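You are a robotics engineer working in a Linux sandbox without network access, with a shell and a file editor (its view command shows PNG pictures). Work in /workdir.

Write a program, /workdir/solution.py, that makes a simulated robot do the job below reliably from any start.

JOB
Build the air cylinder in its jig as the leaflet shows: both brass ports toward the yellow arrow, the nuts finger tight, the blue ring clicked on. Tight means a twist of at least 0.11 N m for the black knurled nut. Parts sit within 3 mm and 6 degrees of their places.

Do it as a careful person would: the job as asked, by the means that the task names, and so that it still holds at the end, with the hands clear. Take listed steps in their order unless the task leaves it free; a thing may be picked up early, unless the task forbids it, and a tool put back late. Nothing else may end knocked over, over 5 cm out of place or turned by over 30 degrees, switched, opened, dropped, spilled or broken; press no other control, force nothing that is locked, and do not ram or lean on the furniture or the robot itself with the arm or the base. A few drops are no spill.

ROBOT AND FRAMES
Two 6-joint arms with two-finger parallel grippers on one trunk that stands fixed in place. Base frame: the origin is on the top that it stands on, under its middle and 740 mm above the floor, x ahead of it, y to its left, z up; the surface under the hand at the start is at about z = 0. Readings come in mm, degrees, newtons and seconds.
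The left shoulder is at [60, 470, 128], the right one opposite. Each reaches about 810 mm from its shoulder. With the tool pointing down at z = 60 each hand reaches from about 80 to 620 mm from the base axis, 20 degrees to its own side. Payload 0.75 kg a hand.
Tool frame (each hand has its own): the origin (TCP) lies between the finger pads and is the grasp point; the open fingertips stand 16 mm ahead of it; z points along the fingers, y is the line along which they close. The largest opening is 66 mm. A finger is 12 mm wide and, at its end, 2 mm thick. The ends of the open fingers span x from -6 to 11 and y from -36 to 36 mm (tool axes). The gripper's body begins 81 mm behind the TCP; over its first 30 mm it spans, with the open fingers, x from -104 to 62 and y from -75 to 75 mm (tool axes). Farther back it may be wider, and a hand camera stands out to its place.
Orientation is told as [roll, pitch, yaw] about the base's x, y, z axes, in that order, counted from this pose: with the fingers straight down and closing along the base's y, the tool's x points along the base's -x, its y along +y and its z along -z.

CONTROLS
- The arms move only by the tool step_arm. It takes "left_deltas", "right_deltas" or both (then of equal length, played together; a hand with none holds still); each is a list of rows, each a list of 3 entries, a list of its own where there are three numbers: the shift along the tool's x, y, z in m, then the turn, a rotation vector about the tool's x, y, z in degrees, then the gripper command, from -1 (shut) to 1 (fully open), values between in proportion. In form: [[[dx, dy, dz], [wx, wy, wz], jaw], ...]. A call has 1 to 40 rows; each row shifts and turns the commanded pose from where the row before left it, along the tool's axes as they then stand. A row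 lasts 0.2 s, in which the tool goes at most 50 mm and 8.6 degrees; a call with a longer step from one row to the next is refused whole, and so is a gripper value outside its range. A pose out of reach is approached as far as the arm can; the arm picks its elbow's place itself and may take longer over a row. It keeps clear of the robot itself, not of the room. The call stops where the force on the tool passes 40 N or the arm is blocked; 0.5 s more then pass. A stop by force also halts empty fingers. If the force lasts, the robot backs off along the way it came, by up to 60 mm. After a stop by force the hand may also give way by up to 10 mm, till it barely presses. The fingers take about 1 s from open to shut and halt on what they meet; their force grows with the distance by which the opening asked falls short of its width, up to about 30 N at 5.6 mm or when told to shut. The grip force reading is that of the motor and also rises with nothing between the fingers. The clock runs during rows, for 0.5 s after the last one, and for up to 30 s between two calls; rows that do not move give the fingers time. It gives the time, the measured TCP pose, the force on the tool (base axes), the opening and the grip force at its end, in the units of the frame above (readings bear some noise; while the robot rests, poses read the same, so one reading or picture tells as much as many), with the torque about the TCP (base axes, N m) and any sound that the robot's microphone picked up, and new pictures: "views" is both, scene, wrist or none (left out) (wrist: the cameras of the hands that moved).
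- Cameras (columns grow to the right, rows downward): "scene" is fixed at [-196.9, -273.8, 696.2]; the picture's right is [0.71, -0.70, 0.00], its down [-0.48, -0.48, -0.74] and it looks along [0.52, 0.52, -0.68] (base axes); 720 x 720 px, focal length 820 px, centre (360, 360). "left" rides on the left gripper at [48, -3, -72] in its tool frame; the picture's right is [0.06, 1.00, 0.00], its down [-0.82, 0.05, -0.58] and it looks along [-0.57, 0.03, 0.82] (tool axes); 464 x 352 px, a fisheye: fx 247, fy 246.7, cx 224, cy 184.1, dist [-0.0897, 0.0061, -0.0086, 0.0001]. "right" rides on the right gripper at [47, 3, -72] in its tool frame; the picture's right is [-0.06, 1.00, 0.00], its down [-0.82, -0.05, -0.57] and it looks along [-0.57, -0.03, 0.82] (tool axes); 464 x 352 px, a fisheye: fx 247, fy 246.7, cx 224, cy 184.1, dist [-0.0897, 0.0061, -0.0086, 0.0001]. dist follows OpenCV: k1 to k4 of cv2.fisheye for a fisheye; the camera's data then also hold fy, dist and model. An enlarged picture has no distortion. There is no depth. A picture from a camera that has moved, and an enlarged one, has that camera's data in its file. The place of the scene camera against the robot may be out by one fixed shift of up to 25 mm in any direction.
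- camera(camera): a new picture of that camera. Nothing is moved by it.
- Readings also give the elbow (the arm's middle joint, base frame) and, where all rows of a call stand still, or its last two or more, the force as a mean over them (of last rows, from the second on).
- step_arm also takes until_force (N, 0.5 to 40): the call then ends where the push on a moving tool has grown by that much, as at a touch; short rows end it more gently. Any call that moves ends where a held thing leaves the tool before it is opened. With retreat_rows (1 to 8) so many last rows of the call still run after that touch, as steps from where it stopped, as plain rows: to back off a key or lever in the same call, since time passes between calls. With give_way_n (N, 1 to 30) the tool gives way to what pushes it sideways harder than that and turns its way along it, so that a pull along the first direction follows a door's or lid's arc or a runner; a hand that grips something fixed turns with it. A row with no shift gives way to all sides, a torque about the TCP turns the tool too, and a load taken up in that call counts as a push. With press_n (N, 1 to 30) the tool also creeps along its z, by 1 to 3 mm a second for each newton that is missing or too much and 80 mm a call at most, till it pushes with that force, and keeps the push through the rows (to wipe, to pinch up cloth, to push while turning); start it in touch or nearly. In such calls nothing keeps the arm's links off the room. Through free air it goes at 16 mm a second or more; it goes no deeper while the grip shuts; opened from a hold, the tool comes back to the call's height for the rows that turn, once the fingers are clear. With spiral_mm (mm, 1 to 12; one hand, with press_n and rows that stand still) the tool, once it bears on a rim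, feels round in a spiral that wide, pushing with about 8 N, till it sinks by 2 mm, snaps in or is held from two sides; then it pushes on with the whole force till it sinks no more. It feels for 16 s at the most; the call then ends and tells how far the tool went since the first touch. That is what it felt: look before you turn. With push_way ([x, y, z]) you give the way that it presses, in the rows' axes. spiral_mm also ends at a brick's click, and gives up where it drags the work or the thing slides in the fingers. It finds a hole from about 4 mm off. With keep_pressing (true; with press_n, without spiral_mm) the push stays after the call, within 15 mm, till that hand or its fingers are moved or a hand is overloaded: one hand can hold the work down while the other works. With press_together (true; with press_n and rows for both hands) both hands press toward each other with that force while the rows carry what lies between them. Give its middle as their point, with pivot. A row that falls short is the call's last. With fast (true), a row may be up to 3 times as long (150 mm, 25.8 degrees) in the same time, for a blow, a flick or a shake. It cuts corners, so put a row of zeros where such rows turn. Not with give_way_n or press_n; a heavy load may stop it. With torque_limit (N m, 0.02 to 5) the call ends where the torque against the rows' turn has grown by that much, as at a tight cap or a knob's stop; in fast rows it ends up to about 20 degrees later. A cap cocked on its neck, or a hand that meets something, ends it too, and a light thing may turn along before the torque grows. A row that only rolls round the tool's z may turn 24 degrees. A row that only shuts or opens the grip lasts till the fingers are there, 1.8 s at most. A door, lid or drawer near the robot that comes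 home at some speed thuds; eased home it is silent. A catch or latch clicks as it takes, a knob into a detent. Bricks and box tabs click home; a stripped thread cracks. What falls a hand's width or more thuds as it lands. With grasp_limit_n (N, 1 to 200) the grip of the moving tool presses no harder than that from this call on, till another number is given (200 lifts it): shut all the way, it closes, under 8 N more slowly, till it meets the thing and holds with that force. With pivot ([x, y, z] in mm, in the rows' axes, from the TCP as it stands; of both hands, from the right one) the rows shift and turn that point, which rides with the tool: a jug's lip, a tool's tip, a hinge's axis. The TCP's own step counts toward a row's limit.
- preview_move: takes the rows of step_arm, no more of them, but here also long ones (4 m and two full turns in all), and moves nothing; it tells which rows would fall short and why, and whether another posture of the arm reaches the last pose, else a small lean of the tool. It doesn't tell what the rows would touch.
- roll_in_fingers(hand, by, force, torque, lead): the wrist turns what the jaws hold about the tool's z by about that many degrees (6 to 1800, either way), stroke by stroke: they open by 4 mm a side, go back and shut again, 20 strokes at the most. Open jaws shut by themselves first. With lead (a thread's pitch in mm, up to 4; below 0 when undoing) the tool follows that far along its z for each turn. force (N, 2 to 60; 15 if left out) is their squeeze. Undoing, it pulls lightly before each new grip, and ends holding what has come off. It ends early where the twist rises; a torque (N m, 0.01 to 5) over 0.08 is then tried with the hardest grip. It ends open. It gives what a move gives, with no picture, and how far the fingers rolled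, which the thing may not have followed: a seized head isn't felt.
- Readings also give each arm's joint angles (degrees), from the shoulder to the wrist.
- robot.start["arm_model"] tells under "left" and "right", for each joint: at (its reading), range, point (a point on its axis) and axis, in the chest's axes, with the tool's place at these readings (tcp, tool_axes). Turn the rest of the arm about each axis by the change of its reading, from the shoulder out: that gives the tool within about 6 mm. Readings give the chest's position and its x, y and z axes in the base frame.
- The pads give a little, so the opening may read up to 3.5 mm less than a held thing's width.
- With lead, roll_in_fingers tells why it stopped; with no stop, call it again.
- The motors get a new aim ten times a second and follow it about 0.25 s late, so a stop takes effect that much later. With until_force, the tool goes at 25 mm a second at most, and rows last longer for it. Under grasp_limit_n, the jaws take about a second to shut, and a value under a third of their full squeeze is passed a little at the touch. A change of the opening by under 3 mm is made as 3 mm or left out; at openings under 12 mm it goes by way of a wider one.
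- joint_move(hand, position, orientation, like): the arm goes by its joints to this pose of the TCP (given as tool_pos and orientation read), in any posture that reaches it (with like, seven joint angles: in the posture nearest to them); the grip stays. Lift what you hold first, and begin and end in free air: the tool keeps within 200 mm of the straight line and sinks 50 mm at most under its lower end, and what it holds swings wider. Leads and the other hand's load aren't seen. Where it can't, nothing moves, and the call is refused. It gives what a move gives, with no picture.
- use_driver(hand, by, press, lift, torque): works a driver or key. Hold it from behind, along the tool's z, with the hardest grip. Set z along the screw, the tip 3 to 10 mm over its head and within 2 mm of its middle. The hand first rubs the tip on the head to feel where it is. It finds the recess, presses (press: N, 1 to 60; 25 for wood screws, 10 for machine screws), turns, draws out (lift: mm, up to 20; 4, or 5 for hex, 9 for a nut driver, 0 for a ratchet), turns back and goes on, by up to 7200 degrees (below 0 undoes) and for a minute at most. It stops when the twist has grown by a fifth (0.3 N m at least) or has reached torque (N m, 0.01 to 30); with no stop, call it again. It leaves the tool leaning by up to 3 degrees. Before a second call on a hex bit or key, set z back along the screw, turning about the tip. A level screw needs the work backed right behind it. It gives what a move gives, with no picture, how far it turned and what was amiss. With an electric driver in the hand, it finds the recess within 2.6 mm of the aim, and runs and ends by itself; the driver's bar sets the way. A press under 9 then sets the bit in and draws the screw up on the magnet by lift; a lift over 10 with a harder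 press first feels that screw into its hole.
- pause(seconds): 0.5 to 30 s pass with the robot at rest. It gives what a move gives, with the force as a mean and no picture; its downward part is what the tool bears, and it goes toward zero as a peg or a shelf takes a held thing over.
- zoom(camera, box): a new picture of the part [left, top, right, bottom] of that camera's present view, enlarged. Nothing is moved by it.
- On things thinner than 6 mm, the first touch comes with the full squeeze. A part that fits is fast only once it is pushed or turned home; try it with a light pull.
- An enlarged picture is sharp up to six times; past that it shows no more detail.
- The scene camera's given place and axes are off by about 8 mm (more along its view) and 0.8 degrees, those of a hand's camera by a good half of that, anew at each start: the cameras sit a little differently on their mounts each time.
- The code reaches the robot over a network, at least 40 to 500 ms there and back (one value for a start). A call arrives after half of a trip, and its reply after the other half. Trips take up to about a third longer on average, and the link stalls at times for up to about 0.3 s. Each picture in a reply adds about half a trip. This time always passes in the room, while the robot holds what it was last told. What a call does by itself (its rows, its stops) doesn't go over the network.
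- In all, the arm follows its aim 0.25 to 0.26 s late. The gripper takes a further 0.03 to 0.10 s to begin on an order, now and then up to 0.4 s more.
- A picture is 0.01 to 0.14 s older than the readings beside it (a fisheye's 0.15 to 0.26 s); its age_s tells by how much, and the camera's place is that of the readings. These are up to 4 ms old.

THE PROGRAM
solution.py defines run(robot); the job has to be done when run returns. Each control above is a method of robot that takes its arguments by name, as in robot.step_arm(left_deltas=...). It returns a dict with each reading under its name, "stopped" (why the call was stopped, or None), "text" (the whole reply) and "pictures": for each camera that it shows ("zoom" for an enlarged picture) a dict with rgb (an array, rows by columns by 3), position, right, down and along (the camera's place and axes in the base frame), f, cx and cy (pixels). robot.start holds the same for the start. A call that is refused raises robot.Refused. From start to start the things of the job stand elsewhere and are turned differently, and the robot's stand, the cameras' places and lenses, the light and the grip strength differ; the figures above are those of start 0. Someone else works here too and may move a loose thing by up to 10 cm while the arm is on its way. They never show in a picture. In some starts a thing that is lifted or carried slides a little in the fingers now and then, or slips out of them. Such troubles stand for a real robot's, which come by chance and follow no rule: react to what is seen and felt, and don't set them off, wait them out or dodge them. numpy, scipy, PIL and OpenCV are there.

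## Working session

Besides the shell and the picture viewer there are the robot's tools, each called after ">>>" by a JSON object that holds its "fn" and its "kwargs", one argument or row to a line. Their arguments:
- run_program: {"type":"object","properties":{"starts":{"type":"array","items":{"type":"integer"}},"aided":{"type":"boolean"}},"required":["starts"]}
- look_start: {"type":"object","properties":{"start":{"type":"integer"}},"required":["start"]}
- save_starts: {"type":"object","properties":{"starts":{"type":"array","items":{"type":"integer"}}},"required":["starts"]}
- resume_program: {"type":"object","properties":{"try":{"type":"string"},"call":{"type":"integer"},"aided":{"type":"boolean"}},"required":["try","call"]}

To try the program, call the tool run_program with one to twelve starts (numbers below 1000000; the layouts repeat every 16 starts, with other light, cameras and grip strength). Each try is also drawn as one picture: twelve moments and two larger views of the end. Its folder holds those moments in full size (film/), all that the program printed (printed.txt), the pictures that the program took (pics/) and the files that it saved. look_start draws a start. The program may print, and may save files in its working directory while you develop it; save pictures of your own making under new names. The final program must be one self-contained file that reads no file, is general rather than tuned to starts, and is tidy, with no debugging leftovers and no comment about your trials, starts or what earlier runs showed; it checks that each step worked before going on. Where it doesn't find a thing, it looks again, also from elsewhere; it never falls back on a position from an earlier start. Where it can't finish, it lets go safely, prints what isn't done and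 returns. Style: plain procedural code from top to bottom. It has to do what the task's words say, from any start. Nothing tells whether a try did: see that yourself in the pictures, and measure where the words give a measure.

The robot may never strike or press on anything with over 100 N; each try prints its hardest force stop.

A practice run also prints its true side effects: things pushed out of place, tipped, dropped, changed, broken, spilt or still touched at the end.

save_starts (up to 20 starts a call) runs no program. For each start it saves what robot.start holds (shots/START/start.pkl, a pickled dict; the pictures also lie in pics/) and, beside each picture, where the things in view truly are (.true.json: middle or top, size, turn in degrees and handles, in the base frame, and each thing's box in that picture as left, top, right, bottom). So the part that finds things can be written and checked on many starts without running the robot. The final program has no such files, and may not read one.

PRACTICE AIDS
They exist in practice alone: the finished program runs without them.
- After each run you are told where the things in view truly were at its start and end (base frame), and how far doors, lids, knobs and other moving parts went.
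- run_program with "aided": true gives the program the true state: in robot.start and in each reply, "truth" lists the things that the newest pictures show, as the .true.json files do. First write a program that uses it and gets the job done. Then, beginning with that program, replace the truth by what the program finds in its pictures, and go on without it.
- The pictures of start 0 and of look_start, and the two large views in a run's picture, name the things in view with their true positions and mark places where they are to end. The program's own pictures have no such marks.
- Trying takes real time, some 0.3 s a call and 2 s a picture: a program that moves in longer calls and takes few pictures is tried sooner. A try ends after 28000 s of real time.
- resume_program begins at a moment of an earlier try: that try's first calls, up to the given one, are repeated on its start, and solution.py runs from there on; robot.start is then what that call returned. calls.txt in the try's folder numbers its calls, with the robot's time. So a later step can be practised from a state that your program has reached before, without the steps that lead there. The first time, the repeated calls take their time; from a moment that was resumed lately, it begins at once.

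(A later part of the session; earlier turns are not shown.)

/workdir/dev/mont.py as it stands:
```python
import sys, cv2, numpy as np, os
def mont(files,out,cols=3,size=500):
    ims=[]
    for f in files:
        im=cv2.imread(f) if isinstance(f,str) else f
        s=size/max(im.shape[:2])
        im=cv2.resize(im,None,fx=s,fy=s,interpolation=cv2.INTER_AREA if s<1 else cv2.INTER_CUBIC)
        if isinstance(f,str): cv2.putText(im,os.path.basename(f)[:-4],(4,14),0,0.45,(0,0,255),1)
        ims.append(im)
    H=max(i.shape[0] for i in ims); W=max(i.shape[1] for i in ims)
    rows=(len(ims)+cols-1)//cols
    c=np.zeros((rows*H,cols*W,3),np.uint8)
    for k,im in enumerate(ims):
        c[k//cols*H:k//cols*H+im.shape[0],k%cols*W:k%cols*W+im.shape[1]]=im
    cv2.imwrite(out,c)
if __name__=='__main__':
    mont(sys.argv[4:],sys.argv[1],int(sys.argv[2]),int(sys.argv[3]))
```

```bash
cd /workdir; cut -c1-200 runs/004_start5/printed.txt
```

```text
park right t 2.7 cmd [ 300. -300.  220.] err [-0.2  0.1  1.1] [ 0.5  0.1 -0.2] F [2.4, 2.9, 2.3] q [35.1, -12.4, 0.0, 104.9, 0.5, 87.3, 35.2] None
over left t 5.5 cmd [253.  40. 230.] err [-1.4  1.1 -5.4] [ 0.7 -0.3 -0.3] F [-0.7, 3.9, -1.7] q [66.1, 23.7, 0.0, 57.6, -0.5, 99.2, 65.7] None
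pose left t 7.4 cmd [253.  40. 140.] err [-0.6  0.8 -6.3] [ 0.7 -0.3 -0.4] F [2.6, -3.6, 1.2] q [66.1, 23.8, 0.0, 74.9, -0.5, 81.9, 65.8] None
pose left t 10.2 cmd [253.  40. 140.] err [-0.9  2.  -6. ] [ 1.  -0.3  0.2] F [0.0, 1.9, -0.3] q [66.1, 23.8, 0.0, 74.8, -0.7, 82.3, 21.4] None
pose left t 13.0 cmd [253.  40. 140.] err [ 0.1  1.  -2.9] [ 0.8 -0.4  0.1] F [-0.4, 1.1, -0.7] q [66.1, 23.8, 0.0, 74.3, -0.7, 82.6, -23.8] None
pose left t 17.9 cmd [253.  40. 140.] err [-0.3  0.9 -2.1] [ 0.7 -0.3 -0.7] F [-0.5, 1.5, 0.2] q [66.0, 23.8, 0.0, 74.0, -0.5, 82.7, 110.4] None
pose left t 20.7 cmd [253.  40. 140.] err [ 0.5 -0.3 -1.9] [ 0.5 -0.4 -0.5] F [0.2, 2.0, -0.3] q [66.0, 23.8, 0.0, 74.0, -0.6, 82.4, 155.6] None
pose left t 24.7 cmd [253.  40. 140.] err [ 0.6 -0.1 -2.1] [ 0.5 -0.4  0. ] F [-0.6, 1.9, -0.7] q [66.0, 23.8, 0.0, 74.0, -0.6, 82.5, 66.0] None
pose left t 26.8 cmd [200.  40. 200.] err [  4.6   2.5 -14.9] [ 1.8 -0.1 -0.2] F [1.5, -0.1, -2.0] q [71.6, 19.7, 0.0, 71.3, -0.6, 90.7, 71.3] None
pose left t 29.2 cmd [200. 140. 200.] err [-0.2 -1.8 -3.6] [ 0.8 -0.3 -0.1] F [1.8, -4.6, 0.7] q [67.5, 0.8, 0.0, 95.1, -0.6, 84.7, 67.4] None
pose left t 32.2 cmd [150. 250. 200.] err [ 2.4 -1.1  0.1] [ 0.2 -0.5  0.5] F [1.7, -3.5, 2.1] q [67.8, -22.4, 0.0, 117.8, -0.5, 84.6, 18.2] None
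pose left t 35.1 cmd [300. 300. 200.] err [-2.4  1.3  0.7] [ 0.1 -0.1 -0. ] F [-2.2, 0.6, -0.7] q [35.5, -12.5, 0.0, 108.9, -0.2, 83.5, -64.5] None
pose left t 38.1 cmd [400. 150. 200.] err [ 1.2  3.7 -3. ] [0.4 0.  0.6] F [-3.4, 4.1, -1.9] q [42.9, 21.7, 0.0, 66.0, -0.3, 92.5, -76.5] None
pose left t 42.9 cmd [253.  40. 200.] err [ 1.8  0.4 -0.7] [ 0.5 -0.4 -0.2] F [-1.7, 7.4, -2.7] q [68.2, 36.4, 0.0, 42.5, -6.7, 115.2, 65.9] None
pose left t 45.2 cmd [253.  40. 200.] err [ 0.5 -2.6 -7.4] [ 1.3 -0.  -0.1] F [1.8, -5.7, 1.4] q [63.3, 14.3, 0.0, 79.0, 6.4, 74.6, 62.1] None
pose left t 47.4 cmd [253.  40. 200.] err [-1.4 -0.2 -1.8] [ 0.5 -0.4 -0.6] F [-3.5, 5.6, -2.9] q [60.8, 28.9, 0.0, 55.5, 12.8, 103.2, 62.3] None
pose left t 49.8 cmd [253.  40. 200.] err [ 1.9 -2.  -8.9] [ 1.4  0.1 -0.4] F [2.1, -5.7, 2.1] q [71.8, 20.2, 0.0, 70.8, -14.6, 85.7, 71.9] None
pose left t 51.7 cmd [253.  40. 140.] err [-0.6  0.4  2. ] [ 0.1 -0.8  0.3] F [0.0, -0.8, 1.2] q [66.2, 23.2, 0.0, 74.3, -0.7, 82.4, 66.6] None
ax0 left t 53.1 cmd [254.  40. 140.] err [-1.9  0.4 -0.5] [ 0.4 -0.6  0.1] F [-1.9, 3.4, -0.7] q [66.2, 23.4, 0.0, 74.3, -0.7, 82.4, 66.3] None
ax0 left t 54.1 cmd [255.  40. 140.] err [-1.7  0.7 -1. ] [ 0.5 -0.6  0.1] F [-1.8, 2.7, -0.7] q [66.1, 23.5, 0.0, 74.3, -0.7, 82.4, 66.2] None
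ax0 left t 55.5 cmd [256.  40. 140.] err [-2.2  1.2 -1.5] [ 0.6 -0.5  0.1] F [-1.5, 3.0, -0.2] q [66.0, 23.6, 0.0, 74.3, -0.7, 82.5, 66.1] None
ax0 left t 56.6 cmd [257.  40. 140.] err [-2.9  1.5 -1.4] [ 0.6 -0.5  0. ] F [-1.9, 3.2, -0.8] q [65.9, 23.6, 0.0, 74.3, -0.7, 82.5, 66.0] None
ax0 left t 58.0 cmd [258.  40. 140.] err [-2.1  1.  -2.2] [ 0.7 -0.5  0.1] F [-2.1, 5.0, -1.5] q [65.8, 23.8, 0.0, 74.0, -0.7, 82.6, 65.9] None
ax0 left t 59.1 cmd [259.  40. 140.] err [-2.2  0.4 -1.8] [ 0.6 -0.5  0.1] F [-2.8, 4.6, -1.4] q [65.7, 24.0, 0.0, 73.6, -0.7, 82.7, 65.8] None
ax0 left t 60.5 cmd [260.  40. 140.] err [-1.7  0.7 -1.1] [ 0.6 -0.5  0.1] F [-2.3, 4.9, -0.9] q [65.5, 24.0, 0.0, 73.5, -0.7, 82.8, 65.6] None
ax0 left t 61.5 cmd [261.  40. 140.] err [-1.3  1.3 -0.9] [ 0.6 -0.5  0.1] F [-2.8, 4.5, -1.6] q [65.4, 24.1, 0.0, 73.3, -0.7, 82.9, 65.5] None
ax0 left t 62.9 cmd [260.  40. 140.] err [-0.2  1.2 -0.8] [ 0.6 -0.5  0.1] F [-0.3, 0.9, -0.2] q [65.4, 24.1, 0.0, 73.3, -0.7, 83.0, 65.5] None
ax0 left t 64.0 cmd [259.  40. 140.] err [ 0.9  1.1 -0.9] [ 0.6 -0.5  0.1] F [-1.5, 3.1, -0.3] q [65.4, 24.1, 0.0, 73.3, -0.7, 82.9, 65.5] None
ax0 left t 65.4 cmd [258.  40. 140.] err [ 1.9  1.  -0.9] [ 0.6 -0.5  0.1] F [-0.2, 2.3, 0.3] q [65.4, 24.1, 0.0, 73.3, -0.7, 82.9, 65.5] None
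ax0 left t 66.5 cmd [257.  40. 140.] err [ 2.8  0.  -1.2] [ 0.5 -0.6  0.1] F [-0.4, 0.6, -0.2] q [65.4, 24.1, 0.0, 73.2, -0.7, 82.8, 65.5] None
ax0 left t 67.8 cmd [256.  40. 140.] err [ 3.7  0.  -1.3] [ 0.5 -0.6  0.1] F [-0.2, 1.7, -0.9] q [65.4, 24.2, 0.0, 73.2, -0.7, 82.8, 65.5] None
ax0 left t 68.9 cmd [255.  40. 140.] err [ 4.6 -0.1 -1.4] [ 0.5 -0.6  0.1] F [1.0, -2.3, 1.4] q [65.4, 24.2, 0.0, 73.3, -0.7, 82.8, 65.5] None
ax0 left t 70.3 cmd [254.  40. 140.] err [ 4.4  0.2 -2.1] [ 0.6 -0.5  0. ] F [1.7, -2.5, 1.0] q [65.5, 24.2, 0.0, 73.4, -0.7, 82.7, 65.6] None
ax0 left t 71.4 cmd [253.  40. 140.] err [ 4.5  0.3 -3.7] [ 0.7 -0.5  0. ] F [2.5, -2.2, 0.7] q [65.6, 24.2, 0.0, 73.8, -0.7, 82.5, 65.7] None
ax1 left t 72.7 cmd [253.  41. 140.] err [ 4.3 -0.6 -3.8] [ 0.7 -0.5  0. ] F [1.9, -2.9, 0.1] q [65.6, 24.2, 0.0, 73.8, -0.7, 82.5, 65.7] None
ax1 left t 73.8 cmd [253.  42. 140.] err [ 3.7 -0.6 -5.6] [ 0.9 -0.4  0. ] F [2.4, -4.2, 0.6] q [65.6, 24.2, 0.0, 74.1, -0.7, 82.4, 65.7] None
ax1 left t 75.2 cmd [253.  43. 140.] err [ 2.9 -0.3 -7.9] [ 1.2 -0.2  0. ] F [2.0, -5.5, 0.5] q [65.6, 24.1, 0.0, 74.6, -0.7, 82.3, 65.7] None
ax1 left t 76.2 cmd [253.  44. 140.] err [ 2.8 -0.7 -9.2] [ 1.3 -0.2  0. ] F [2.6, -5.0, 1.3] q [65.6, 24.1, 0.0, 74.9, -0.7, 82.1, 65.7] None
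ax1 left t 77.6 cmd [253.  45. 140.] err [ 2.5 -1.2 -8.8] [ 1.3 -0.2  0. ] F [3.5, -5.3, -0.1] q [65.7, 24.0, 0.0, 75.1, -0.7, 82.1, 65.7] None
ax1 left t 78.7 cmd [253.  46. 140.] err [ 1.8 -0.5 -8.4] [ 1.3 -0.2  0. ] F [3.3, -5.0, 0.9] q [65.7, 23.7, 0.0, 75.5, -0.7, 82.0, 65.7] None
ax1 left t 80.1 cmd [253.  47. 140.] err [ 1.3 -0.6 -8.7] [ 1.3 -0.2  0. ] F [2.3, -5.1, 0.5] q [65.7, 23.4, 0.0, 75.9, -0.7, 81.8, 65.7] None
ax1 left t 81.2 cmd [253.  48. 140.] err [ 0.9 -0.9 -8.7] [ 1.3 -0.2  0. ] F [2.2, -6.0, -0.9] q [65.7, 23.3, 0.0, 76.1, -0.7, 81.8, 65.7] None
ax1 left t 82.5 cmd [253.  47. 140.] err [ 0.9  0.1 -8.7] [ 1.3 -0.2  0. ] F [1.2, -3.3, 0.1] q [65.7, 23.3, 0.0, 76.1, -0.7, 81.7, 65.7] None
ax1 left t 83.6 cmd [253.  46. 140.] err [ 0.9  1.1 -8.5] [ 1.3 -0.2  0. ] F [0.4, -0.5, -1.5] q [65.7, 23.2, 0.0, 76.1, -0.7, 81.7, 65.7] None
ax1 left t 85.0 cmd [253.  45. 140.] err [ 1.   2.  -8.3] [ 1.2 -0.2  0. ] F [0.3, -0.1, -1.7] q [65.7, 23.2, 0.0, 76.1, -0.7, 81.7, 65.7] None
ax1 left t 86.1 cmd [253.  44. 140.] err [ 1.1  2.5 -6. ] [ 1.1 -0.3  0. ] F [-0.5, 3.2, -2.3] q [65.7, 23.2, 0.0, 75.7, -0.7, 82.0, 65.7] None
ax1 left t 87.4 cmd [253.  43. 140.] err [ 1.8  1.9 -3.8] [ 0.9 -0.4  0. ] F [-1.8, 3.1, -0.5] q [65.7, 23.2, 0.0, 75.3, -0.7, 82.2, 65.7] None
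ax1 left t 88.5 cmd [253.  42. 140.] err [ 2.1  2.4 -1.9] [ 0.7 -0.4  0. ] F [-2.3, 4.6, -1.1] q [65.7, 23.2, 0.0, 74.9, -0.7, 82.4, 65.7] None
ax1 left t 89.9 cmd [253.  41. 140.] err [ 2.7  2.4 -1.6] [ 0.7 -0.5  0. ] F [-2.0, 4.9, -0.5] q [65.7, 23.4, 0.0, 74.6, -0.7, 82.4, 65.7] None
ax1 left t 91.0 cmd [253.  40. 140.] err [ 2.5  2.6 -2.3] [ 0.7 -0.4  0. ] F [-2.3, 4.9, -1.0] q [65.7, 23.5, 0.0, 74.5, -0.7, 82.4, 65.7] None
ax2 left t 92.3 cmd [253.  40. 141.] err [ 2.6  2.7 -2.6] [ 0.8 -0.4  0. ] F [-1.3, 5.1, -0.9] q [65.7, 23.6, 0.0, 74.3, -0.7, 82.6, 65.7] None
ax2 left t 93.4 cmd [253.  40. 142.] err [ 2.5  2.6 -2.6] [ 0.8 -0.4  0. ] F [-1.8, 5.0, -1.6] q [65.7, 23.6, 0.0, 74.1, -0.7, 82.9, 65.7] None
ax2 left t 94.8 cmd [253.  40. 143.] err [ 2.7  2.3 -2.5] [ 0.8 -0.4  0. ] F [-2.3, 4.0, -1.5] q [65.7, 23.6, 0.0, 73.9, -0.7, 83.0, 65.7] None
ax2 left t 95.9 cmd [253.  40. 144.] err [ 2.7  2.2 -3.4] [ 0.7 -0.4  0. ] F [-2.2, 3.8, -2.1] q [65.7, 23.6, 0.0, 73.9, -0.7, 83.0, 65.7] None
ax2 left t 97.2 cmd [253.  40. 145.] err [ 2.6  2.3 -4.2] [ 0.8 -0.4  0. ] F [-1.3, 1.8, -0.2] q [65.7, 23.6, 0.0, 73.8, -0.7, 83.1, 65.7] None
ax2 left t 98.3 cmd [253.  40. 146.] err [ 2.4  2.5 -4.3] [ 0.9 -0.4  0. ] F [-3.1, 4.0, -1.4] q [65.7, 23.6, 0.0, 73.6, -0.7, 83.4, 65.7] None
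ax2 left t 99.7 cmd [253.  40. 147.] err [ 2.4  2.5 -4.4] [ 0.9 -0.3  0. ] F [-1.7, 5.2, -1.1] q [65.7, 23.6, 0.0, 73.4, -0.7, 83.6, 65.7] None
ax2 left t 100.8 cmd [253.  40. 148.] err [ 2.4  2.3 -5.2] [ 0.9 -0.4  0. ] F [-1.6, 4.4, -1.6] q [65.7, 23.6, 0.0, 73.4, -0.7, 83.7, 65.8] None
ax2 left t 102.2 cmd [253.  40. 147.] err [ 2.4  2.2 -4.1] [ 0.9 -0.4  0. ] F [-0.1, 2.4, -1.6] q [65.7, 23.6, 0.0, 73.4, -0.7, 83.7, 65.8] None
ax2 left t 103.2 cmd [253.  40. 146.] err [ 2.4  2.  -2.9] [ 0.8 -0.4  0. ] F [-1.3, 2.8, -1.3] q [65.7, 23.6, 0.0, 73.3, -0.7, 83.7, 65.8] None
ax2 left t 104.6 cmd [253.  40. 145.] err [ 2.4  1.9 -2.1] [ 0.8 -0.4  0. ] F [-1.5, 2.7, -0.5] q [65.7, 23.6, 0.0, 73.3, -0.7, 83.6, 65.8] None
ax2 left t 105.7 cmd [253.  40. 144.] err [ 2.8  0.6 -0.8] [ 0.5 -0.5  0. ] F [0.4, -2.0, 0.9] q [65.8, 23.6, 0.0, 73.3, -0.7, 83.3, 65.8] None
ax2 left t 107.1 cmd [253.  40. 143.] err [2.9 0.2 0. ] [ 0.3 -0.6  0. ] F [1.2, -2.0, 1.3] q [65.8, 23.7, 0.0, 73.3, -0.7, 83.1, 65.8] None
ax2 left t 108.2 cmd [253.  40. 142.] err [3.  0.  0.3] [ 0.3 -0.6  0. ] F [0.8, -1.9, 0.6] q [65.8, 23.7, 0.0, 73.4, -0.7, 82.9, 65.8] None
ax2 left t 109.5 cmd [253.  40. 141.] err [3.  0.1 0.7] [ 0.3 -0.6  0. ] F [0.0, -0.6, 1.5] q [65.8, 23.7, 0.0, 73.5, -0.7, 82.8, 65.8] None
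ax2 left t 110.6 cmd [253.  40. 140.] err [3.  0.1 1.5] [ 0.3 -0.6  0. ] F [-0.1, -0.4, 1.1] q [65.8, 23.7, 0.0, 73.5, -0.6, 82.8, 65.8] None
jaw left t 113.2 cmd [253.  40. 140.] err [ 2.7 -0.4  0.4] [ 0.2 -0.7  0. ] F [0.9, -1.5, 2.0] q [65.8, 23.7, 0.0, 73.7, -0.7, 82.5, 65.8] None
50.0 0.1
jaw left t 115.8 cmd [253.  40. 140.] err [ 2.6 -0.5 -0.1] [ 0.2 -0.7  0. ] F [1.3, -1.1, 1.5] q [65.8, 23.7, 0.0, 73.8, -0.7, 82.4, 65.8] None
33.0 0.1
jaw left t 118.3 cmd [253.  40. 140.] err [ 2.7  0.7 -0.2] [ 0.5 -0.7 -0.1] F [-1.1, 1.8, 0.6] q [65.8, 23.7, 0.0, 73.8, -0.8, 82.7, 65.8] None
17.0 0.0
jaw left t 120.9 cmd [253.  40. 140.] err [ 2.5  0.6 -0.5] [ 0.5 -0.7 -0.1] F [-0.8, 0.7, 0.3] q [65.9, 23.7, 0.0, 73.8, -0.8, 82.7, 65.8] None
0.0 19.9
jaw left t 124.1 cmd [253.  40. 140.] err [ 2.4  0.5 -0.6] [ 0.6 -0.7 -0.1] F [-0.9, 3.4, 0.2] q [65.9, 23.8, 0.0, 73.8, -0.8, 82.7, 65.8] None
66.0 0.1
```

```bash
cd /workdir; cat > dev/kin.py <<'EOF'
import numpy as np
from scipy.spatial.transform import Rotation as Rot
R0=np.diag([-1.,1,-1])
def pose(r,h):
    T=np.eye(4); T[:3,:3]=Rot.from_euler('xyz',r[h+'_orientation'],degrees=True).as_matrix()@R0; T[:3,3]=r[h+'_tool_pos']; return T
def Rz(a):
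    c,s=np.cos(a),np.sin(a); return np.array([[c,-s,0],[s,c,0],[0,0,1]])
def Ry(a):
    c,s=np.cos(a),np.sin(a); return np.array([[c,0,s],[0,1,0],[-s,0,c]])
SH={'left':np.array([60,470,128.]),'right':np.array([60,-470,128.])}
LT=199.7
def fk(h,q):
    A=Rz(q[0])@Ry(q[1]); B=A@Ry(q[2]); R=B@Rz(q[3])@Ry(q[4])@Rz(q[5])
    T=np.eye(4); T[:3,:3]=R; T[:3,3]=SH[h]+A@[60,0,300]+B@[0,0,300]+R@[0,0,LT]; return T
def ik(h,T,near=None):
    w=T[:3,3]-LT*T[:3,2]-SH[h]; q0=np.arctan2(w[1],w[0]); r=np.hypot(w[0],w[1]); d=np.hypot(r,w[2]); L=np.hypot(60,300); b=np.arctan2(60,300)
    c=(d*d-L*L-300**2)/(2*L*300)
    if abs(c)>1: return None
    e=np.arccos(c); q1=np.arctan2(r,w[2])-np.arctan2(300*np.sin(e),L+300*np.cos(e))-b; q2=e+b
    M=(Rz(q0)@Ry(q1+q2)).T@T[:3,:3]
    q=np.array([q0,q1,q2,np.arctan2(M[1,2],M[0,2]),np.arccos(M[2,2]),np.arctan2(M[2,1],-M[2,0])])
    return q
def qread(r,h):
    q=np.radians(r[h+'_joint angles'])[[0,1,3,4,5,6]]
    return q*([-1,1,1,-1,1,-1] if h=='left' else 1)
EOF
python3 - <<'EOF'
import sys; sys.path.insert(0,'dev')
from kin import *
import pickle
np.set_printoptions(suppress=True,linewidth=150)
D=pickle.load(open('runs/004_start5/log.pkl','rb'))
for L in D['log']:
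    r=L['read']; q=qread(r,'left'); T=pose(r,'left'); qm=ik('left',T); qc=ik('left',L['cmd']); p=L['pic']
    C=T[:3,:3].T@(p['position']-T[:3,3])
    print(L['tag'],np.degrees(qm-q).round(2),'cmd-meas',np.degrees(qc-qm).round(2),C.round(1), p['f'],p['cx'],p['cy']) if L['tag'] in('pose','ax1') else 0
P=[L['pic']['rgb'][:,:,::-1] for L in D['log']]
from mont import mont
mont([P[0],P[2],P[6],P[16]]+P[-5:-1],'dev/out/a.png',4,464)
EOF
```

```text
pose [ 0.01 -0.09  0.05  0.07 -0.05  0.02] cmd-meas [ 0.27 -0.36 -0.65 -0.57  0.49 -0.05] [ 46.5  -1.5 -71.1] 269.6 229.2 323.0
pose [-0.01 -0.15  0.19 -0.04 -0.15  0.  ] cmd-meas [ 0.28 -0.3  -0.69 -0.66  0.2   0.57] [ 47.6  -0.8 -71.2] 269.6 229.2 323.0
pose [ 0.04 -0.13  0.06 -0.   -0.06 -0.05] cmd-meas [ 0.23 -0.31 -0.06 -0.7  -0.19  0.42] [ 48.9  -1.8 -71.2] 269.6 229.2 323.0
pose [-0.05 -0.2   0.32  0.06 -0.09 -0.03] cmd-meas [ 0.22 -0.24 -0.02 -0.56 -0.26 -0.4 ] [ 45.8  -3.1 -71.1] 269.6 229.2 323.0
pose [-0.03 -0.08  0.09 -0.02  0.08 -0.  ] cmd-meas [ 0.2  -0.36  0.21 -0.58 -0.13 -0.22] [ 46.3  -3.9 -70.8] 269.6 229.2 323.0
pose [-0.01 -0.11  0.16 -0.03 -0.06 -0.09] cmd-meas [ 0.18 -0.34  0.14 -0.57 -0.09  0.26] [ 46.2  -1.6 -70.8] 269.6 229.2 323.0
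pose [-0.01 -0.1   0.2   0.07 -0.13 -0.11] cmd-meas [-0.36 -1.06 -1.25 -0.67  0.64 -0.55] [ 46.3  -1.5 -71.3] 269.6 229.2 323.0
pose [ 0.02 -0.07  0.12 -0.01 -0.03 -0.04] cmd-meas [ 0.47 -0.77  0.23 -0.59 -0.09  0.43] [ 46.7  -1.7 -71.2] 269.6 229.2 323.0
pose [ 0.03 -0.06  0.08  0.04 -0.06 -0.12] cmd-meas [ 0.02 -0.35  0.3  -0.54  0.09  0.57] [ 47.7  -1.2 -71.2] 269.6 229.2 323.0
pose [ 0.03 -0.1   0.11 -0.07  0.05  0.02] cmd-meas [ 0.16  0.55 -0.41 -0.13 -0.1   0.17] [ 49.   -2.2 -70.9] 269.6 229.2 323.0
pose [-0.04 -0.06  0.07 -0.05  0.05 -0.03] cmd-meas [-0.33  0.2  -0.88 -0.25  0.42  0.26] [ 49.3  -2.6 -71.1] 269.6 229.2 323.0
pose [ 0.01 -0.17  0.28  0.05 -0.08 -0.04] cmd-meas [ 0.02 -0.37  0.43 -0.66 -0.34 -0.35] [ 46.3  -1.8 -70.9] 269.6 229.2 323.0
pose [-0.02 -0.11  0.16  0.04 -0.13 -0.07] cmd-meas [ 0.35 -1.38  0.77 -0.67 -0.51  0.36] [ 46.5  -1.6 -71.6] 269.6 229.2 323.0
pose [ 0.03 -0.15  0.15  0.07 -0.12  0.01] cmd-meas [ 0.41 -0.15 -0.03 -0.62 -0.1  -0.26] [ 46.7  -1.7 -71.2] 269.6 229.2 323.0
pose [ 0.01 -0.15  0.15 -0.02 -0.14  0.03] cmd-meas [-0.02 -1.43  0.48 -0.3  -0.24 -0.53] [ 47.   -1.7 -71. ] 269.6 229.2 323.0
pose [-0.   -0.2   0.17  0.08 -0.1  -0.01] cmd-meas [ 0.37  0.35 -0.17 -0.78  0.05  0.78] [ 46.7  -1.6 -70.9] 269.6 229.2 323.0
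ax1 [-0.06 -0.16  0.19  0.04 -0.07 -0.07] cmd-meas [-0.07 -1.07  0.61 -0.74 -0.2   0.04] [ 46.5  -1.8 -71. ] 407.5 214.5 410.9
ax1 [-0.06 -0.06  0.08  0.02 -0.03 -0.07] cmd-meas [ 0.03 -1.45  0.51 -0.72 -0.16  0.14] [ 46.6  -1.5 -71.2] 407.5 214.5 410.9
ax1 [ 0.04 -0.18  0.16  0.03 -0.08 -0.07] cmd-meas [ 0.13 -1.3   0.42 -0.73 -0.22  0.24] [ 46.6  -1.6 -71.4] 407.5 214.5 410.9
ax1 [ 0.02 -0.14  0.2   0.03 -0.15 -0.09] cmd-meas [ 0.25 -1.31  0.37 -0.73 -0.16  0.37] [ 46.5  -1.7 -70.8] 407.5 214.5 410.9
ax1 [ 0.02 -0.05  0.17  0.03 -0.02 -0.09] cmd-meas [ 0.15 -0.93 -0.19 -0.73  0.01  0.27] [ 46.5  -1.7 -70.8] 407.5 214.5 410.9
ax1 [ 0.01 -0.16  0.26  0.03 -0.12 -0.1 ] cmd-meas [ 0.06 -0.44 -0.47 -0.73  0.03  0.17] [ 46.3  -1.7 -71.1] 407.5 214.5 410.9
ax1 [ 0.05 -0.1   0.17 -0.04 -0.1  -0.04] cmd-meas [-0.08 -0.12 -0.17 -0.66 -0.17  0.02] [ 46.5  -1.6 -71. ] 407.5 214.5 410.9
ax1 [ 0.   -0.02  0.04 -0.04  0.05 -0.09] cmd-meas [-0.13 -0.13 -0.24 -0.66 -0.1  -0.04] [ 46.3  -1.4 -70.7] 407.5 214.5 410.9
```

View /workdir/dev/out/a.png

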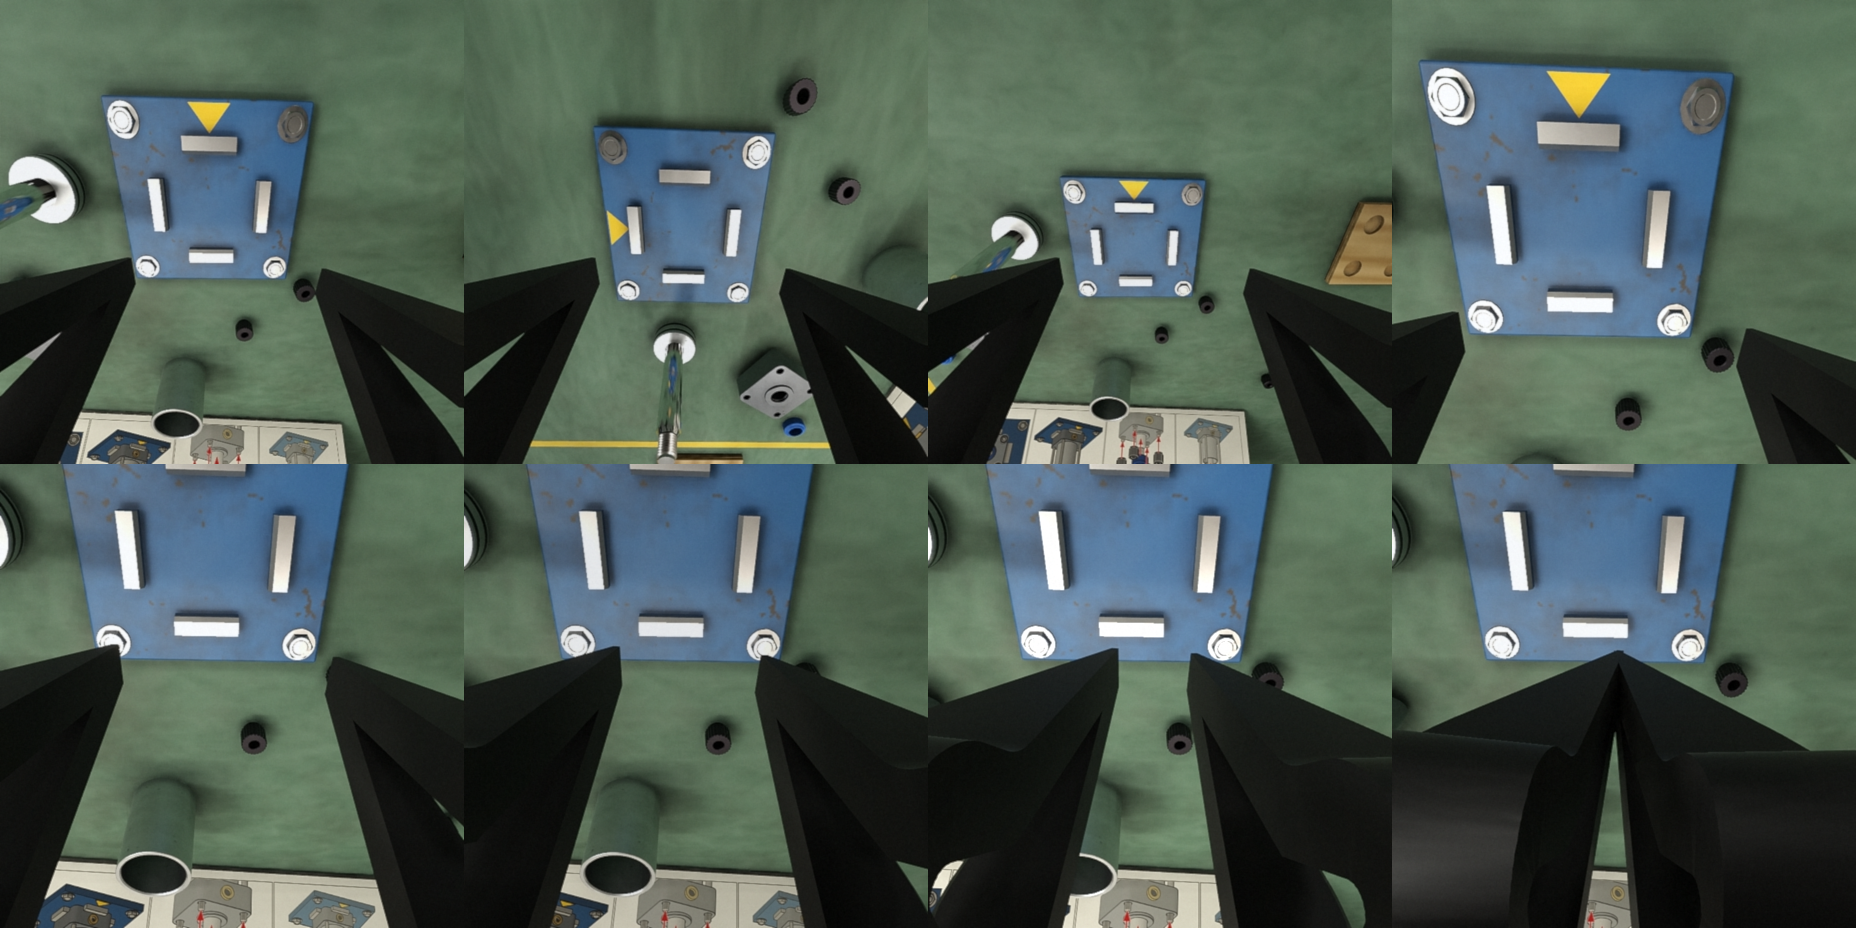

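```bash
cd /workdir; cat > dev/vis0.py <<'EOF'
"""dev-only: edge fitter with free dimensions"""
import numpy as np, cv2
from scipy.spatial.transform import Rotation as Rot
def circle(r,z,x=0,y=0,step=2.0):
    n=max(10,int(round(2*np.pi*round(r)/step))) ; a=(np.arange(n)+.5)*2*np.pi/n
    return np.c_[x+r*np.cos(a),y+r*np.sin(a),np.full(n,z),-np.sin(a),np.cos(a),np.zeros(n)]
def circ(r,z,n,x=0,y=0):
    a=(np.arange(n)+.5)*2*np.pi/n
    return np.c_[x+r*np.cos(a),y+r*np.sin(a),np.full(n,z),-np.sin(a),np.cos(a),np.zeros(n)]
def line(p,q,n):
    p,q=np.array(p,float),np.array(q,float); t=(np.arange(n)+.5)[:,None]/n
    return np.c_[p+t*(q-p),np.tile((q-p)/np.linalg.norm(q-p),(n,1))]
def four(E):
    out=[]
    for k in range(4):
        R=Rot.from_euler('z',90*k,degrees=True).as_matrix(); out.append(np.c_[E[:,:3]@R.T,E[:,3:]@R.T])
    return np.vstack(out)
def rsq(h,c,z):
    a=circ(c,z,16,h-c,h-c)[:4]
    return four(np.vstack([line([h,-h+c,z],[h,h-c,z],18),a]))
CORN=[(1,1),(-1,1),(-1,-1),(1,-1)]
def sil(tubes,c):
    out=[]
    for x,y,r,z0,z1,n in tubes:
        d=np.hypot(c[0]-x,c[1]-y); a=np.arctan2(c[1]-y,c[0]-x); b=np.arccos(min(1,r/d))
        for s in(a+b,a-b):
            out.append(line([x+r*np.cos(s),y+r*np.sin(s),z0],[x+r*np.cos(s),y+r*np.sin(s),z1],n))
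    return np.vstack(out) if out else np.zeros((0,6))
def blocked(P,c,boxes,cyls,eps=0.35):
    D=c-P; D/=np.linalg.norm(D,axis=1)[:,None]; D[np.abs(D)<1e-9]=1e-9
    hit=np.zeros(len(P),bool)
    for lo,hi in boxes:
        a=(np.array(lo)+eps-P)/D; b=(np.array(hi)-eps-P)/D
        hit|=np.maximum(np.minimum(a,b).max(1),0)<np.maximum(a,b).min(1)
    for x,y,ri,ro,z0,z1 in cyls:
        a=(z0+eps-P[:,2])/D[:,2]; b=(z1-eps-P[:,2])/D[:,2]
        Q=P[:,:2]-[x,y]; A=(D[:,:2]**2).sum(1); m=-(Q*D[:,:2]).sum(1)/A; q=(Q**2).sum(1)/A-m*m
        w=np.sqrt(np.maximum((ro-eps)**2/A-q,0))
        s0=np.maximum(np.maximum(np.minimum(a,b),m-w),0); s1=np.minimum(np.maximum(a,b),m+w)
        h=s0<s1
        if ri>0:
            w=np.sqrt(np.maximum((ri+eps)**2/A-q,0)); h&=(s0<m-w)|(s1>m+w)
        hit|=h
    return hit
def rbox(h,c,z0,z1):
    return [([-h,-h+c,z0],[h,h-c,z1]),([-h+c,-h,z0],[h-c,h,z1])],[(a*(h-c),b*(h-c),0,c,z0,z1) for a,b in CORN]
def jig(d):
    h,t,bi,bo,bl,bt,bc=[d[k] for k in('h','t','bi','bo','bl','bt','bc')]
    E=[four(line([h,-h,t],[h,h,t],30)),four(line([bo,-bl,bt],[bo,bl,bt],10)),four(line([bi+bc,-bl,bt],[bi+bc,bl,bt],10)),
       four(line([bi,-bl,d['bz']],[bi,bl,d['bz']],10)),four(line([bi,-bl,t],[bi,bl,t],10)),four(line([bo,-bl,t],[bo,bl,t],10)),
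       four(line([bi+bc,bl,bt],[bo,bl,bt],3)),four(line([bi+bc,-bl,bt],[bo,-bl,bt],3)),
       four(circ(d['wr'],d['wz'],20,d['w'],d['w'])),
       line([d['a0'],0,t],[d['a1'],d['aw'],t],8),line([d['a0'],0,t],[d['a1'],-d['aw'],t],8),line([d['a1'],d['aw'],t],[d['a1'],-d['aw'],t],8),four(line([h,-h,0],[h,h,0],20))]
    B=[([-h,-h,0],[h,h,t]),([bi,-bl,0],[bo,bl,bt-1.5]),([-bo,-bl,0],[-bi,bl,bt-1.5]),([-bl,bi,0],[bl,bo,bt-1.5]),([-bl,-bo,0],[bl,-bi,bt-1.5])]
    return np.vstack(E),[],B,[(a*d['w'],b*d['w'],0,6.5,0,16.5) for a,b in CORN]
def endcap(d):
    s=d['s']; B,C=rbox(d['h'],d['c'],0,d['t'])
    E=[rsq(d['h'],d['c'],d['t']),rsq(d['h'],d['c'],0),circ(d['r1'],d['z1'],40),circ(d['r2'],d['z2'],40),four(circ(d['rt'],d['top'],10,s,s))]
    a=np.arange(16)*np.pi/8
    for r in(d['pr'],d['pi']): E.append(np.c_[np.full(16,-d['px']),r*np.cos(a),d['pz']+r*np.sin(a),np.zeros(16),-np.sin(a),np.cos(a)])
    return np.vstack(E),[(a*s,b*s,d['rr'],d['t'],d['top']-3,24) for a,b in CORN],B,C+[(0,0,0,d['r2'],0,d['z2'])]+[(a*s,b*s,0,d['rr'],0,d['top']-1.5) for a,b in CORN]
def front(d):
    s=d['s']; B,C=rbox(d['h'],d['c'],d['b'],d['t'])
    E=[rsq(d['h'],d['c'],d['t']),rsq(d['h'],d['c'],d['b']),circ(d['r1'],d['z1'],30),circ(d['r1'],d['t'],30),circ(d['r2'],d['z1'],24),four(circ(d['rh'],d['t'],12,s,s))]
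    return np.vstack(E),[],B,C+[(0,0,0,d['r1'],0,d['z1'])]
def barrel(d):
    return np.vstack([circ(d['ro'],d['t'],50),circ(d['ri'],d['t'],50),circ(d['ro'],0,50)]),[(0,0,d['ro'],0,d['t'],20)],[],[(0,0,d['ri'],d['ro'],0,d['t'])]
def piston(d):
    return np.vstack([circ(d['r1'],d['t'],40),circ(d['r'],d['b0'],40),circ(d['r'],d['b1'],40),circ(d['r'],d['b2'],40),circ(d['r'],d['b3'],40),circ(d['rr'],d['t'],20),circ(d['r3'],d['top'],16),circ(d['rt'],d['zt'],16)]),[(0,0,d['r'],1,d['t']-1,5),(0,0,d['rr'],d['t'],95,24),(0,0,d['rt'],d['zt'],d['top']-2,6)],[],[(0,0,0,d['r'],0,d['t']-1),(0,0,0,d['rr'],0,100),(0,0,0,d['rt'],0,d['top']-1)]
def ring(d):
    return np.vstack([circ(d['r'],0,30),circ(d['r'],d['z'],30),circ(d['r1'],d['t'],24),circ(d['ri'],d['t'],24),circ(d['ri'],0,24)]),[(0,0,d['r'],0,d['z'],4)],[],[(0,0,d['ri'],d['r'],0,d['z']),(0,0,d['ri'],d['r1'],0,d['t'])]
def nut(d):
    return np.vstack([circ(d['r'],d['t'],24),circ(d['r'],d['z'],24),circ(d['rc'],0,20),circ(d['ri'],d['t'],12)]),[(0,0,d['r'],d['z'],d['t'],6),(0,0,d['rc'],0,d['z'],2)],[],[(0,0,0,d['r'],d['z'],d['t']),(0,0,0,d['rc'],0,d['t'])]
DIMS=dict(jig=dict(h=60,t=10,bi=29.6,bo=37.6,bl=16,bt=18,bc=2.5,bz=15.5,wr=8.5,wz=11.2,w=49,a0=-41,a1=-56,aw=12),
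 endcap=dict(h=29,c=6,t=24,s=22,r1=17.7,z1=29,r2=19.7,z2=27,rt=2,top=120,rr=3,pr=6.5,pi=3,px=32,pz=14),
 front=dict(h=29,c=6,b=5,t=29,s=22,r1=13,z1=32,r2=8,rh=3.6),barrel=dict(ro=23,ri=20.7,t=64),
 piston=dict(r=19.5,r1=18.7,t=16,b0=2,b1=4.5,b2=11.5,b3=14,rr=7.5,r3=4.5,top=123,rt=5.5,zt=109),ring=dict(r=13,z=7.5,r1=9.5,t=10,ri=8),nut=dict(r=8,t=16,z=3,rc=6.5,ri=3.3))
FN=dict(jig=jig,endcap=endcap,front=front,barrel=barrel,piston=piston,ring=ring,nut=nut)
def camT(p):
    T=np.eye(4); T[:3,:3]=np.array([p['right'],p['down'],p['along']]).T; u,_,v=np.linalg.svd(T[:3,:3]); T[:3,:3]=u@v; T[:3,3]=p['position']; return T
def twist(x):
    T=np.eye(4); T[:3,:3]=Rot.from_rotvec(x[3:6]).as_matrix(); T[:3,3]=x[:3]; return T
def proj(p,X): return X[:,:2]/X[:,2:3]*p['f']+[p['cx']-.5,p['cy']-.5]
def prep(p):
    if 'L' not in p: p['L']=cv2.GaussianBlur(np.log(p['rgb'].astype(np.float32)+25),(0,0),0.7)
    return p['L']
def samples(name,d,M):
    E,tubes,B,C=FN[name](d); c=np.linalg.inv(M)[:3,3]
    E=np.vstack([E,sil(tubes,c)]); return E,c,B,C
def search(p,uv,n,R):
    L=prep(p); s=np.arange(-R-1,R+1.01,0.5,dtype=np.float32); t=np.c_[-n[:,1],n[:,0]]
    prof=0
    for k in(-1.5,0,1.5):
        m=(uv+k*t)[:,None,:]+s[None,:,None]*n[:,None,:]; m=m.astype(np.float32)
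        prof=prof+cv2.remap(L,m[...,0],m[...,1],cv2.INTER_LINEAR,borderMode=cv2.BORDER_REPLICATE)/3
    g=np.linalg.norm(prof[:,2:]-prof[:,:-2],axis=2); s=s[1:-1]
    a,b,c=g[:,:-2],g[:,1:-1],g[:,2:]; s=s[1:-1]
    sc=np.where((b>=a)&(b>c)&(b>0.035),np.sqrt(b)*np.exp(-(s/R)**2*1.2),0); i=sc.argmax(1); r=np.arange(len(i))
    off=s[i]+0.25*(a[r,i]-c[r,i])/np.minimum(a[r,i]-2*b[r,i]+c[r,i],-1e-9)
    return off,np.minimum(b[r,i]/0.15,1)*(sc[r,i]>0)
def fit(name,pics,Ms,d,free=(),radii=(24,16,12,8,6,4,3,2,2),rotsig=0.1,dsig=1.0):
    """pics: list of pictures, Ms: part-in-camera poses"""
    d=dict(d); d0=dict(d); Ms=[M.copy() for M in Ms]; M0=[M.copy() for M in Ms]; nf=len(free); N=6*len(pics)+nf
    for R in radii:
        H=np.zeros((N,N)); g=np.zeros(N); stats=[]
        for k,(p,M) in enumerate(zip(pics,Ms)):
            E,c,B,C=samples(name,d,M); f=lambda X:proj(p,X@M[:3,:3].T+M[:3,3])
            uv=f(E[:,:3]); t=f(E[:,:3]+0.01*E[:,3:])-uv; t/=np.linalg.norm(t,axis=1)[:,None]+1e-12; n=np.c_[t[:,1],-t[:,0]]
            ok=~blocked(E[:,:3],c,B,C)&(uv>2).all(1)&(uv<p['rgb'].shape[0]-3).all(1)
            if ok.sum()<5: stats.append((0,0)); continue
            off,w=search(p,uv[ok],n[ok],R); J=np.zeros((ok.sum(),N))
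            for j in range(6):
                x=np.zeros(6); x[j]=1e-4; T=twist(x); J[:,6*k+j]=((f(E[ok,:3]@T[:3,:3].T+T[:3,3])-uv[ok])*n[ok]).sum(1)/1e-4
            for j,key in enumerate(free):
                dd=dict(d); dd[key]+=1e-3; J[:,6*len(pics)+j]=((f(samples(name,dd,M)[0][ok,:3])-uv[ok])*n[ok]).sum(1)/1e-3
            x=np.zeros(N)
            ww=w/(1+(off/(0.4*R))**2)
            H+=J.T@(J*ww[:,None]); g+=J.T@(ww*off); stats.append((round(float(((np.abs(off)<1)&(w>0)).mean()),2),int(ok.sum())))
            p['dbg']=(uv[ok],n[ok],off,w)
        for k in range(len(pics)):
            s=slice(6*k+3,6*k+6); H[s,s]+=np.eye(3)/rotsig**2*R*R; g[s]-=Rot.from_matrix(M0[k][:3,:3].T@Ms[k][:3,:3]).as_rotvec()/rotsig**2*R*R
            s=slice(6*k,6*k+3); H[s,s]+=np.eye(3)*1e-3*R*R
        for j,key in enumerate(free):
            i=6*len(pics)+j; H[i,i]+=R*R/dsig**2; g[i]-=(d[key]-d0[key])*R*R/dsig**2
        x=np.linalg.solve(H,g)
        for k in range(len(pics)): Ms[k]=Ms[k]@twist(x[6*k:6*k+6])
        for j,key in enumerate(free): d[key]+=x[6*len(pics)+j]
    return Ms,d,stats
def shift_search(name,p,M,d,span):
    """best image shift by oriented edge score"""
    L=prep(p); L=cv2.GaussianBlur(L,(0,0),1.5); gx=cv2.Sobel(L,-1,1,0)/8; gy=cv2.Sobel(L,-1,0,1)/8
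    E,c,B,C=samples(name,d,M); E=E[~blocked(E[:,:3],c,B,C)]; f=lambda X:proj(p,X@M[:3,:3].T+M[:3,3])
    uv=f(E[:,:3]); t=f(E[:,:3]+0.01*E[:,3:])-uv; a=np.round(np.arctan2(t[:,0],-t[:,1])%np.pi/np.pi*8).astype(int)%8
    pad=span+400; G=[np.pad(np.minimum(np.linalg.norm(gx*np.cos(k*np.pi/8)+gy*np.sin(k*np.pi/8),axis=2),0.05)-0.7*np.minimum(np.linalg.norm(-gx*np.sin(k*np.pi/8)+gy*np.cos(k*np.pi/8),axis=2),0.05),pad) for k in range(8)]
    S=0
    for (u,v),k in zip(np.round(uv).astype(int)+pad,a):
        w=G[k][v-span:v+span+1,u-span:u+span+1]
        if w.shape==(2*span+1,2*span+1): S=S+w
    v,u=np.unravel_index(np.argmax(S),S.shape); M=M.copy(); M[:2,3]+=np.array([u-span,v-span])*M[2,3]/p['f']
    return M
def draw(p,s=1):
    im=cv2.resize(p['rgb'][:,:,::-1],None,fx=s,fy=s,interpolation=cv2.INTER_CUBIC).copy(); uv,n,off,w=p['dbg']
    for q,o,ww in zip(uv,off,w): cv2.circle(im,tuple(np.round(((q+.5)*s-.5)*8).astype(int)),8,(0,255,255) if abs(o)<1 and ww>0 else (0,0,255),-1,cv2.LINE_AA,3)
    return im
EOF
cat > dev/dims.py <<'EOF'
import sys; sys.path.insert(0,'dev')
from vis0 import *; from mont import mont
import pickle, json, glob
N={'tie-rod end cap':'endcap','cylinder barrel':'barrel','piston':'piston','front cap':'front','black knurled nut':'nut','blue wiper ring':'ring','jig':'jig'}
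items={}
for f in sorted(glob.glob('runs/003_*/geo.pkl')):
    for t,p in pickle.load(open(f,'rb')).values(): items.setdefault(N[t['name']],[]).append((t,p))
def lp(f):
    p=json.load(open(f+'.json')); p['rgb']=cv2.imread(f+'.png')[:,:,::-1]; return p
for k,n,c,y in [(5,'endcap',[239,139],-2),(6,'jig',[203,40],-90),(7,'front',[314,-144],33),(8,'piston',[92,228],0),(9,'barrel',[101,36],0),(9,'ring',[148,-84],0)]:
    items[n].append((dict(centre=c,yaw=y),lp(f'runs/002_start4/pics/{k:03d}_zoom')))
FIX=dict(jig=['h'],endcap=['h','top'],front=['h'],barrel=['ro'],piston=['top'],ring=['r'],nut=['r'])
out=[]
for n,L in items.items():
    pics=[p for t,p in L]; Ms=[]
    for t,p in L:
        W=twist([*t['centre'][:2],0,0,0,np.radians(t.get('yaw',-90)+90)])
        if n in('endcap','front'): W[:3,3]+=W[:3,:3]@[1.5,0,0]
        Ms.append(shift_search(n,p,np.linalg.inv(camT(p))@W,DIMS[n],170))
    Ms,d,st=fit(n,pics,Ms,DIMS[n],radii=(12,8,6,6,4,4),rotsig=0.01)
    Ms,d,st=fit(n,pics,Ms,DIMS[n],[k for k in d if k not in FIX[n]],radii=(6,6,4,4,3,3,2,2,2),rotsig=0.003)
    print(n,{k:round(float(v),2) for k,v in d.items()},st)
    print('   ',[(camT(p)@M)[:3,3].round(1).tolist() for p,M in zip(pics,Ms)][:4])
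    out+=[draw(p) for p in pics[:2]]
mont(out[:12],'dev/out/a.png',4,450)
EOF
python3 dev/dims.py
```

```text
endcap {'h': 29.0, 'c': 7.07, 't': 23.46, 's': 22.03, 'r1': 17.84, 'z1': 29.08, 'r2': 19.7, 'z2': 26.85, 'rt': 2.01, 'top': 120.0, 'rr': 2.87, 'pr': 6.5, 'pi': 3.36, 'px': 32.07, 'pz': 14.9} [(0.82, 438), (0.79, 421), (0.85, 444), (0.9, 465)]
    [[76.5, 111.2, 9.7], [407.1, -72.8, 17.7], [370.7, 218.5, 8.9], [258.7, 133.4, 12.8]]
barrel {'ro': 23.0, 'ri': 20.03, 't': 63.13} [(0.75, 167), (0.26, 167), (0.84, 167), (0.96, 166)]
    [[354.6, 146.1, 9.3], [297.6, -185.4, 20.3], [148.7, 113.4, 7.9], [119.6, 31.3, 8.2]]
piston {'r': 19.64, 'r1': 18.86, 't': 16.78, 'b0': 1.95, 'b1': 4.63, 'b2': 11.06, 'b3': 13.74, 'rr': 7.98, 'r3': 4.88, 'top': 123.0, 'rt': 5.48, 'zt': 108.74} [(0.77, 232), (0.85, 229), (0.87, 235), (0.77, 236)]
    [[123.9, 191.6, 9.7], [250.7, 372.8, 15.9], [367.7, 407.3, 7.6], [114.2, 223.6, 12.6]]
front {'h': 29.0, 'c': 6.8, 'b': 4.89, 't': 29.0, 's': 22.16, 'r1': 13.79, 'z1': 32.11, 'r2': 8.48, 'rh': 3.46} [(0.84, 254), (0.79, 219), (0.77, 252), (0.8, 254)]
    [[207.0, -177.2, 1.0], [195.5, -153.8, 13.3], [331.8, 58.2, -0.1], [332.1, -152.8, 2.6]]
nut {'r': 8.0, 't': 15.74, 'z': 3.38, 'rc': 6.49, 'ri': 3.35} [(0.92, 73), (0.86, 72), (0.89, 72), (0.83, 70), (0.93, 76), (0.91, 77), (0.25, 77), (0.88, 78), (0.92, 71), (0.68, 69), (0.9, 72), (0.87, 70)]
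    [[114.5, 263.2, -7.1], [329.2, 286.8, -9.9], [282.0, 399.3, -9.7], [334.2, -25.0, -7.9]]
ring {'r': 13.0, 'z': 8.26, 'r1': 8.18, 't': 11.18, 'ri': 8.21} [(0.98, 112), (0.88, 103), (0.98, 113), (0.8, 116)]
    [[295.1, 42.6, 9.6], [411.7, 60.7, 19.5], [335.5, -73.6, 12.0], [165.5, -90.6, 8.9]]
jig {'h': 60.0, 't': 10.51, 'bi': 29.79, 'bo': 39.01, 'bl': 16.27, 'bt': 17.81, 'bc': 2.02, 'bz': 15.61, 'wr': 8.04, 'wz': 11.32, 'w': 48.95, 'a0': -40.19, 'a1': -56.52, 'aw': 13.65} [(0.67, 427), (0.51, 353), (0.61, 420), (0.61, 448)]
    [[215.2, 54.4, -2.8], [279.3, 16.6, 12.2], [232.3, 91.5, -3.1], [223.8, 28.7, 2.9]]
```

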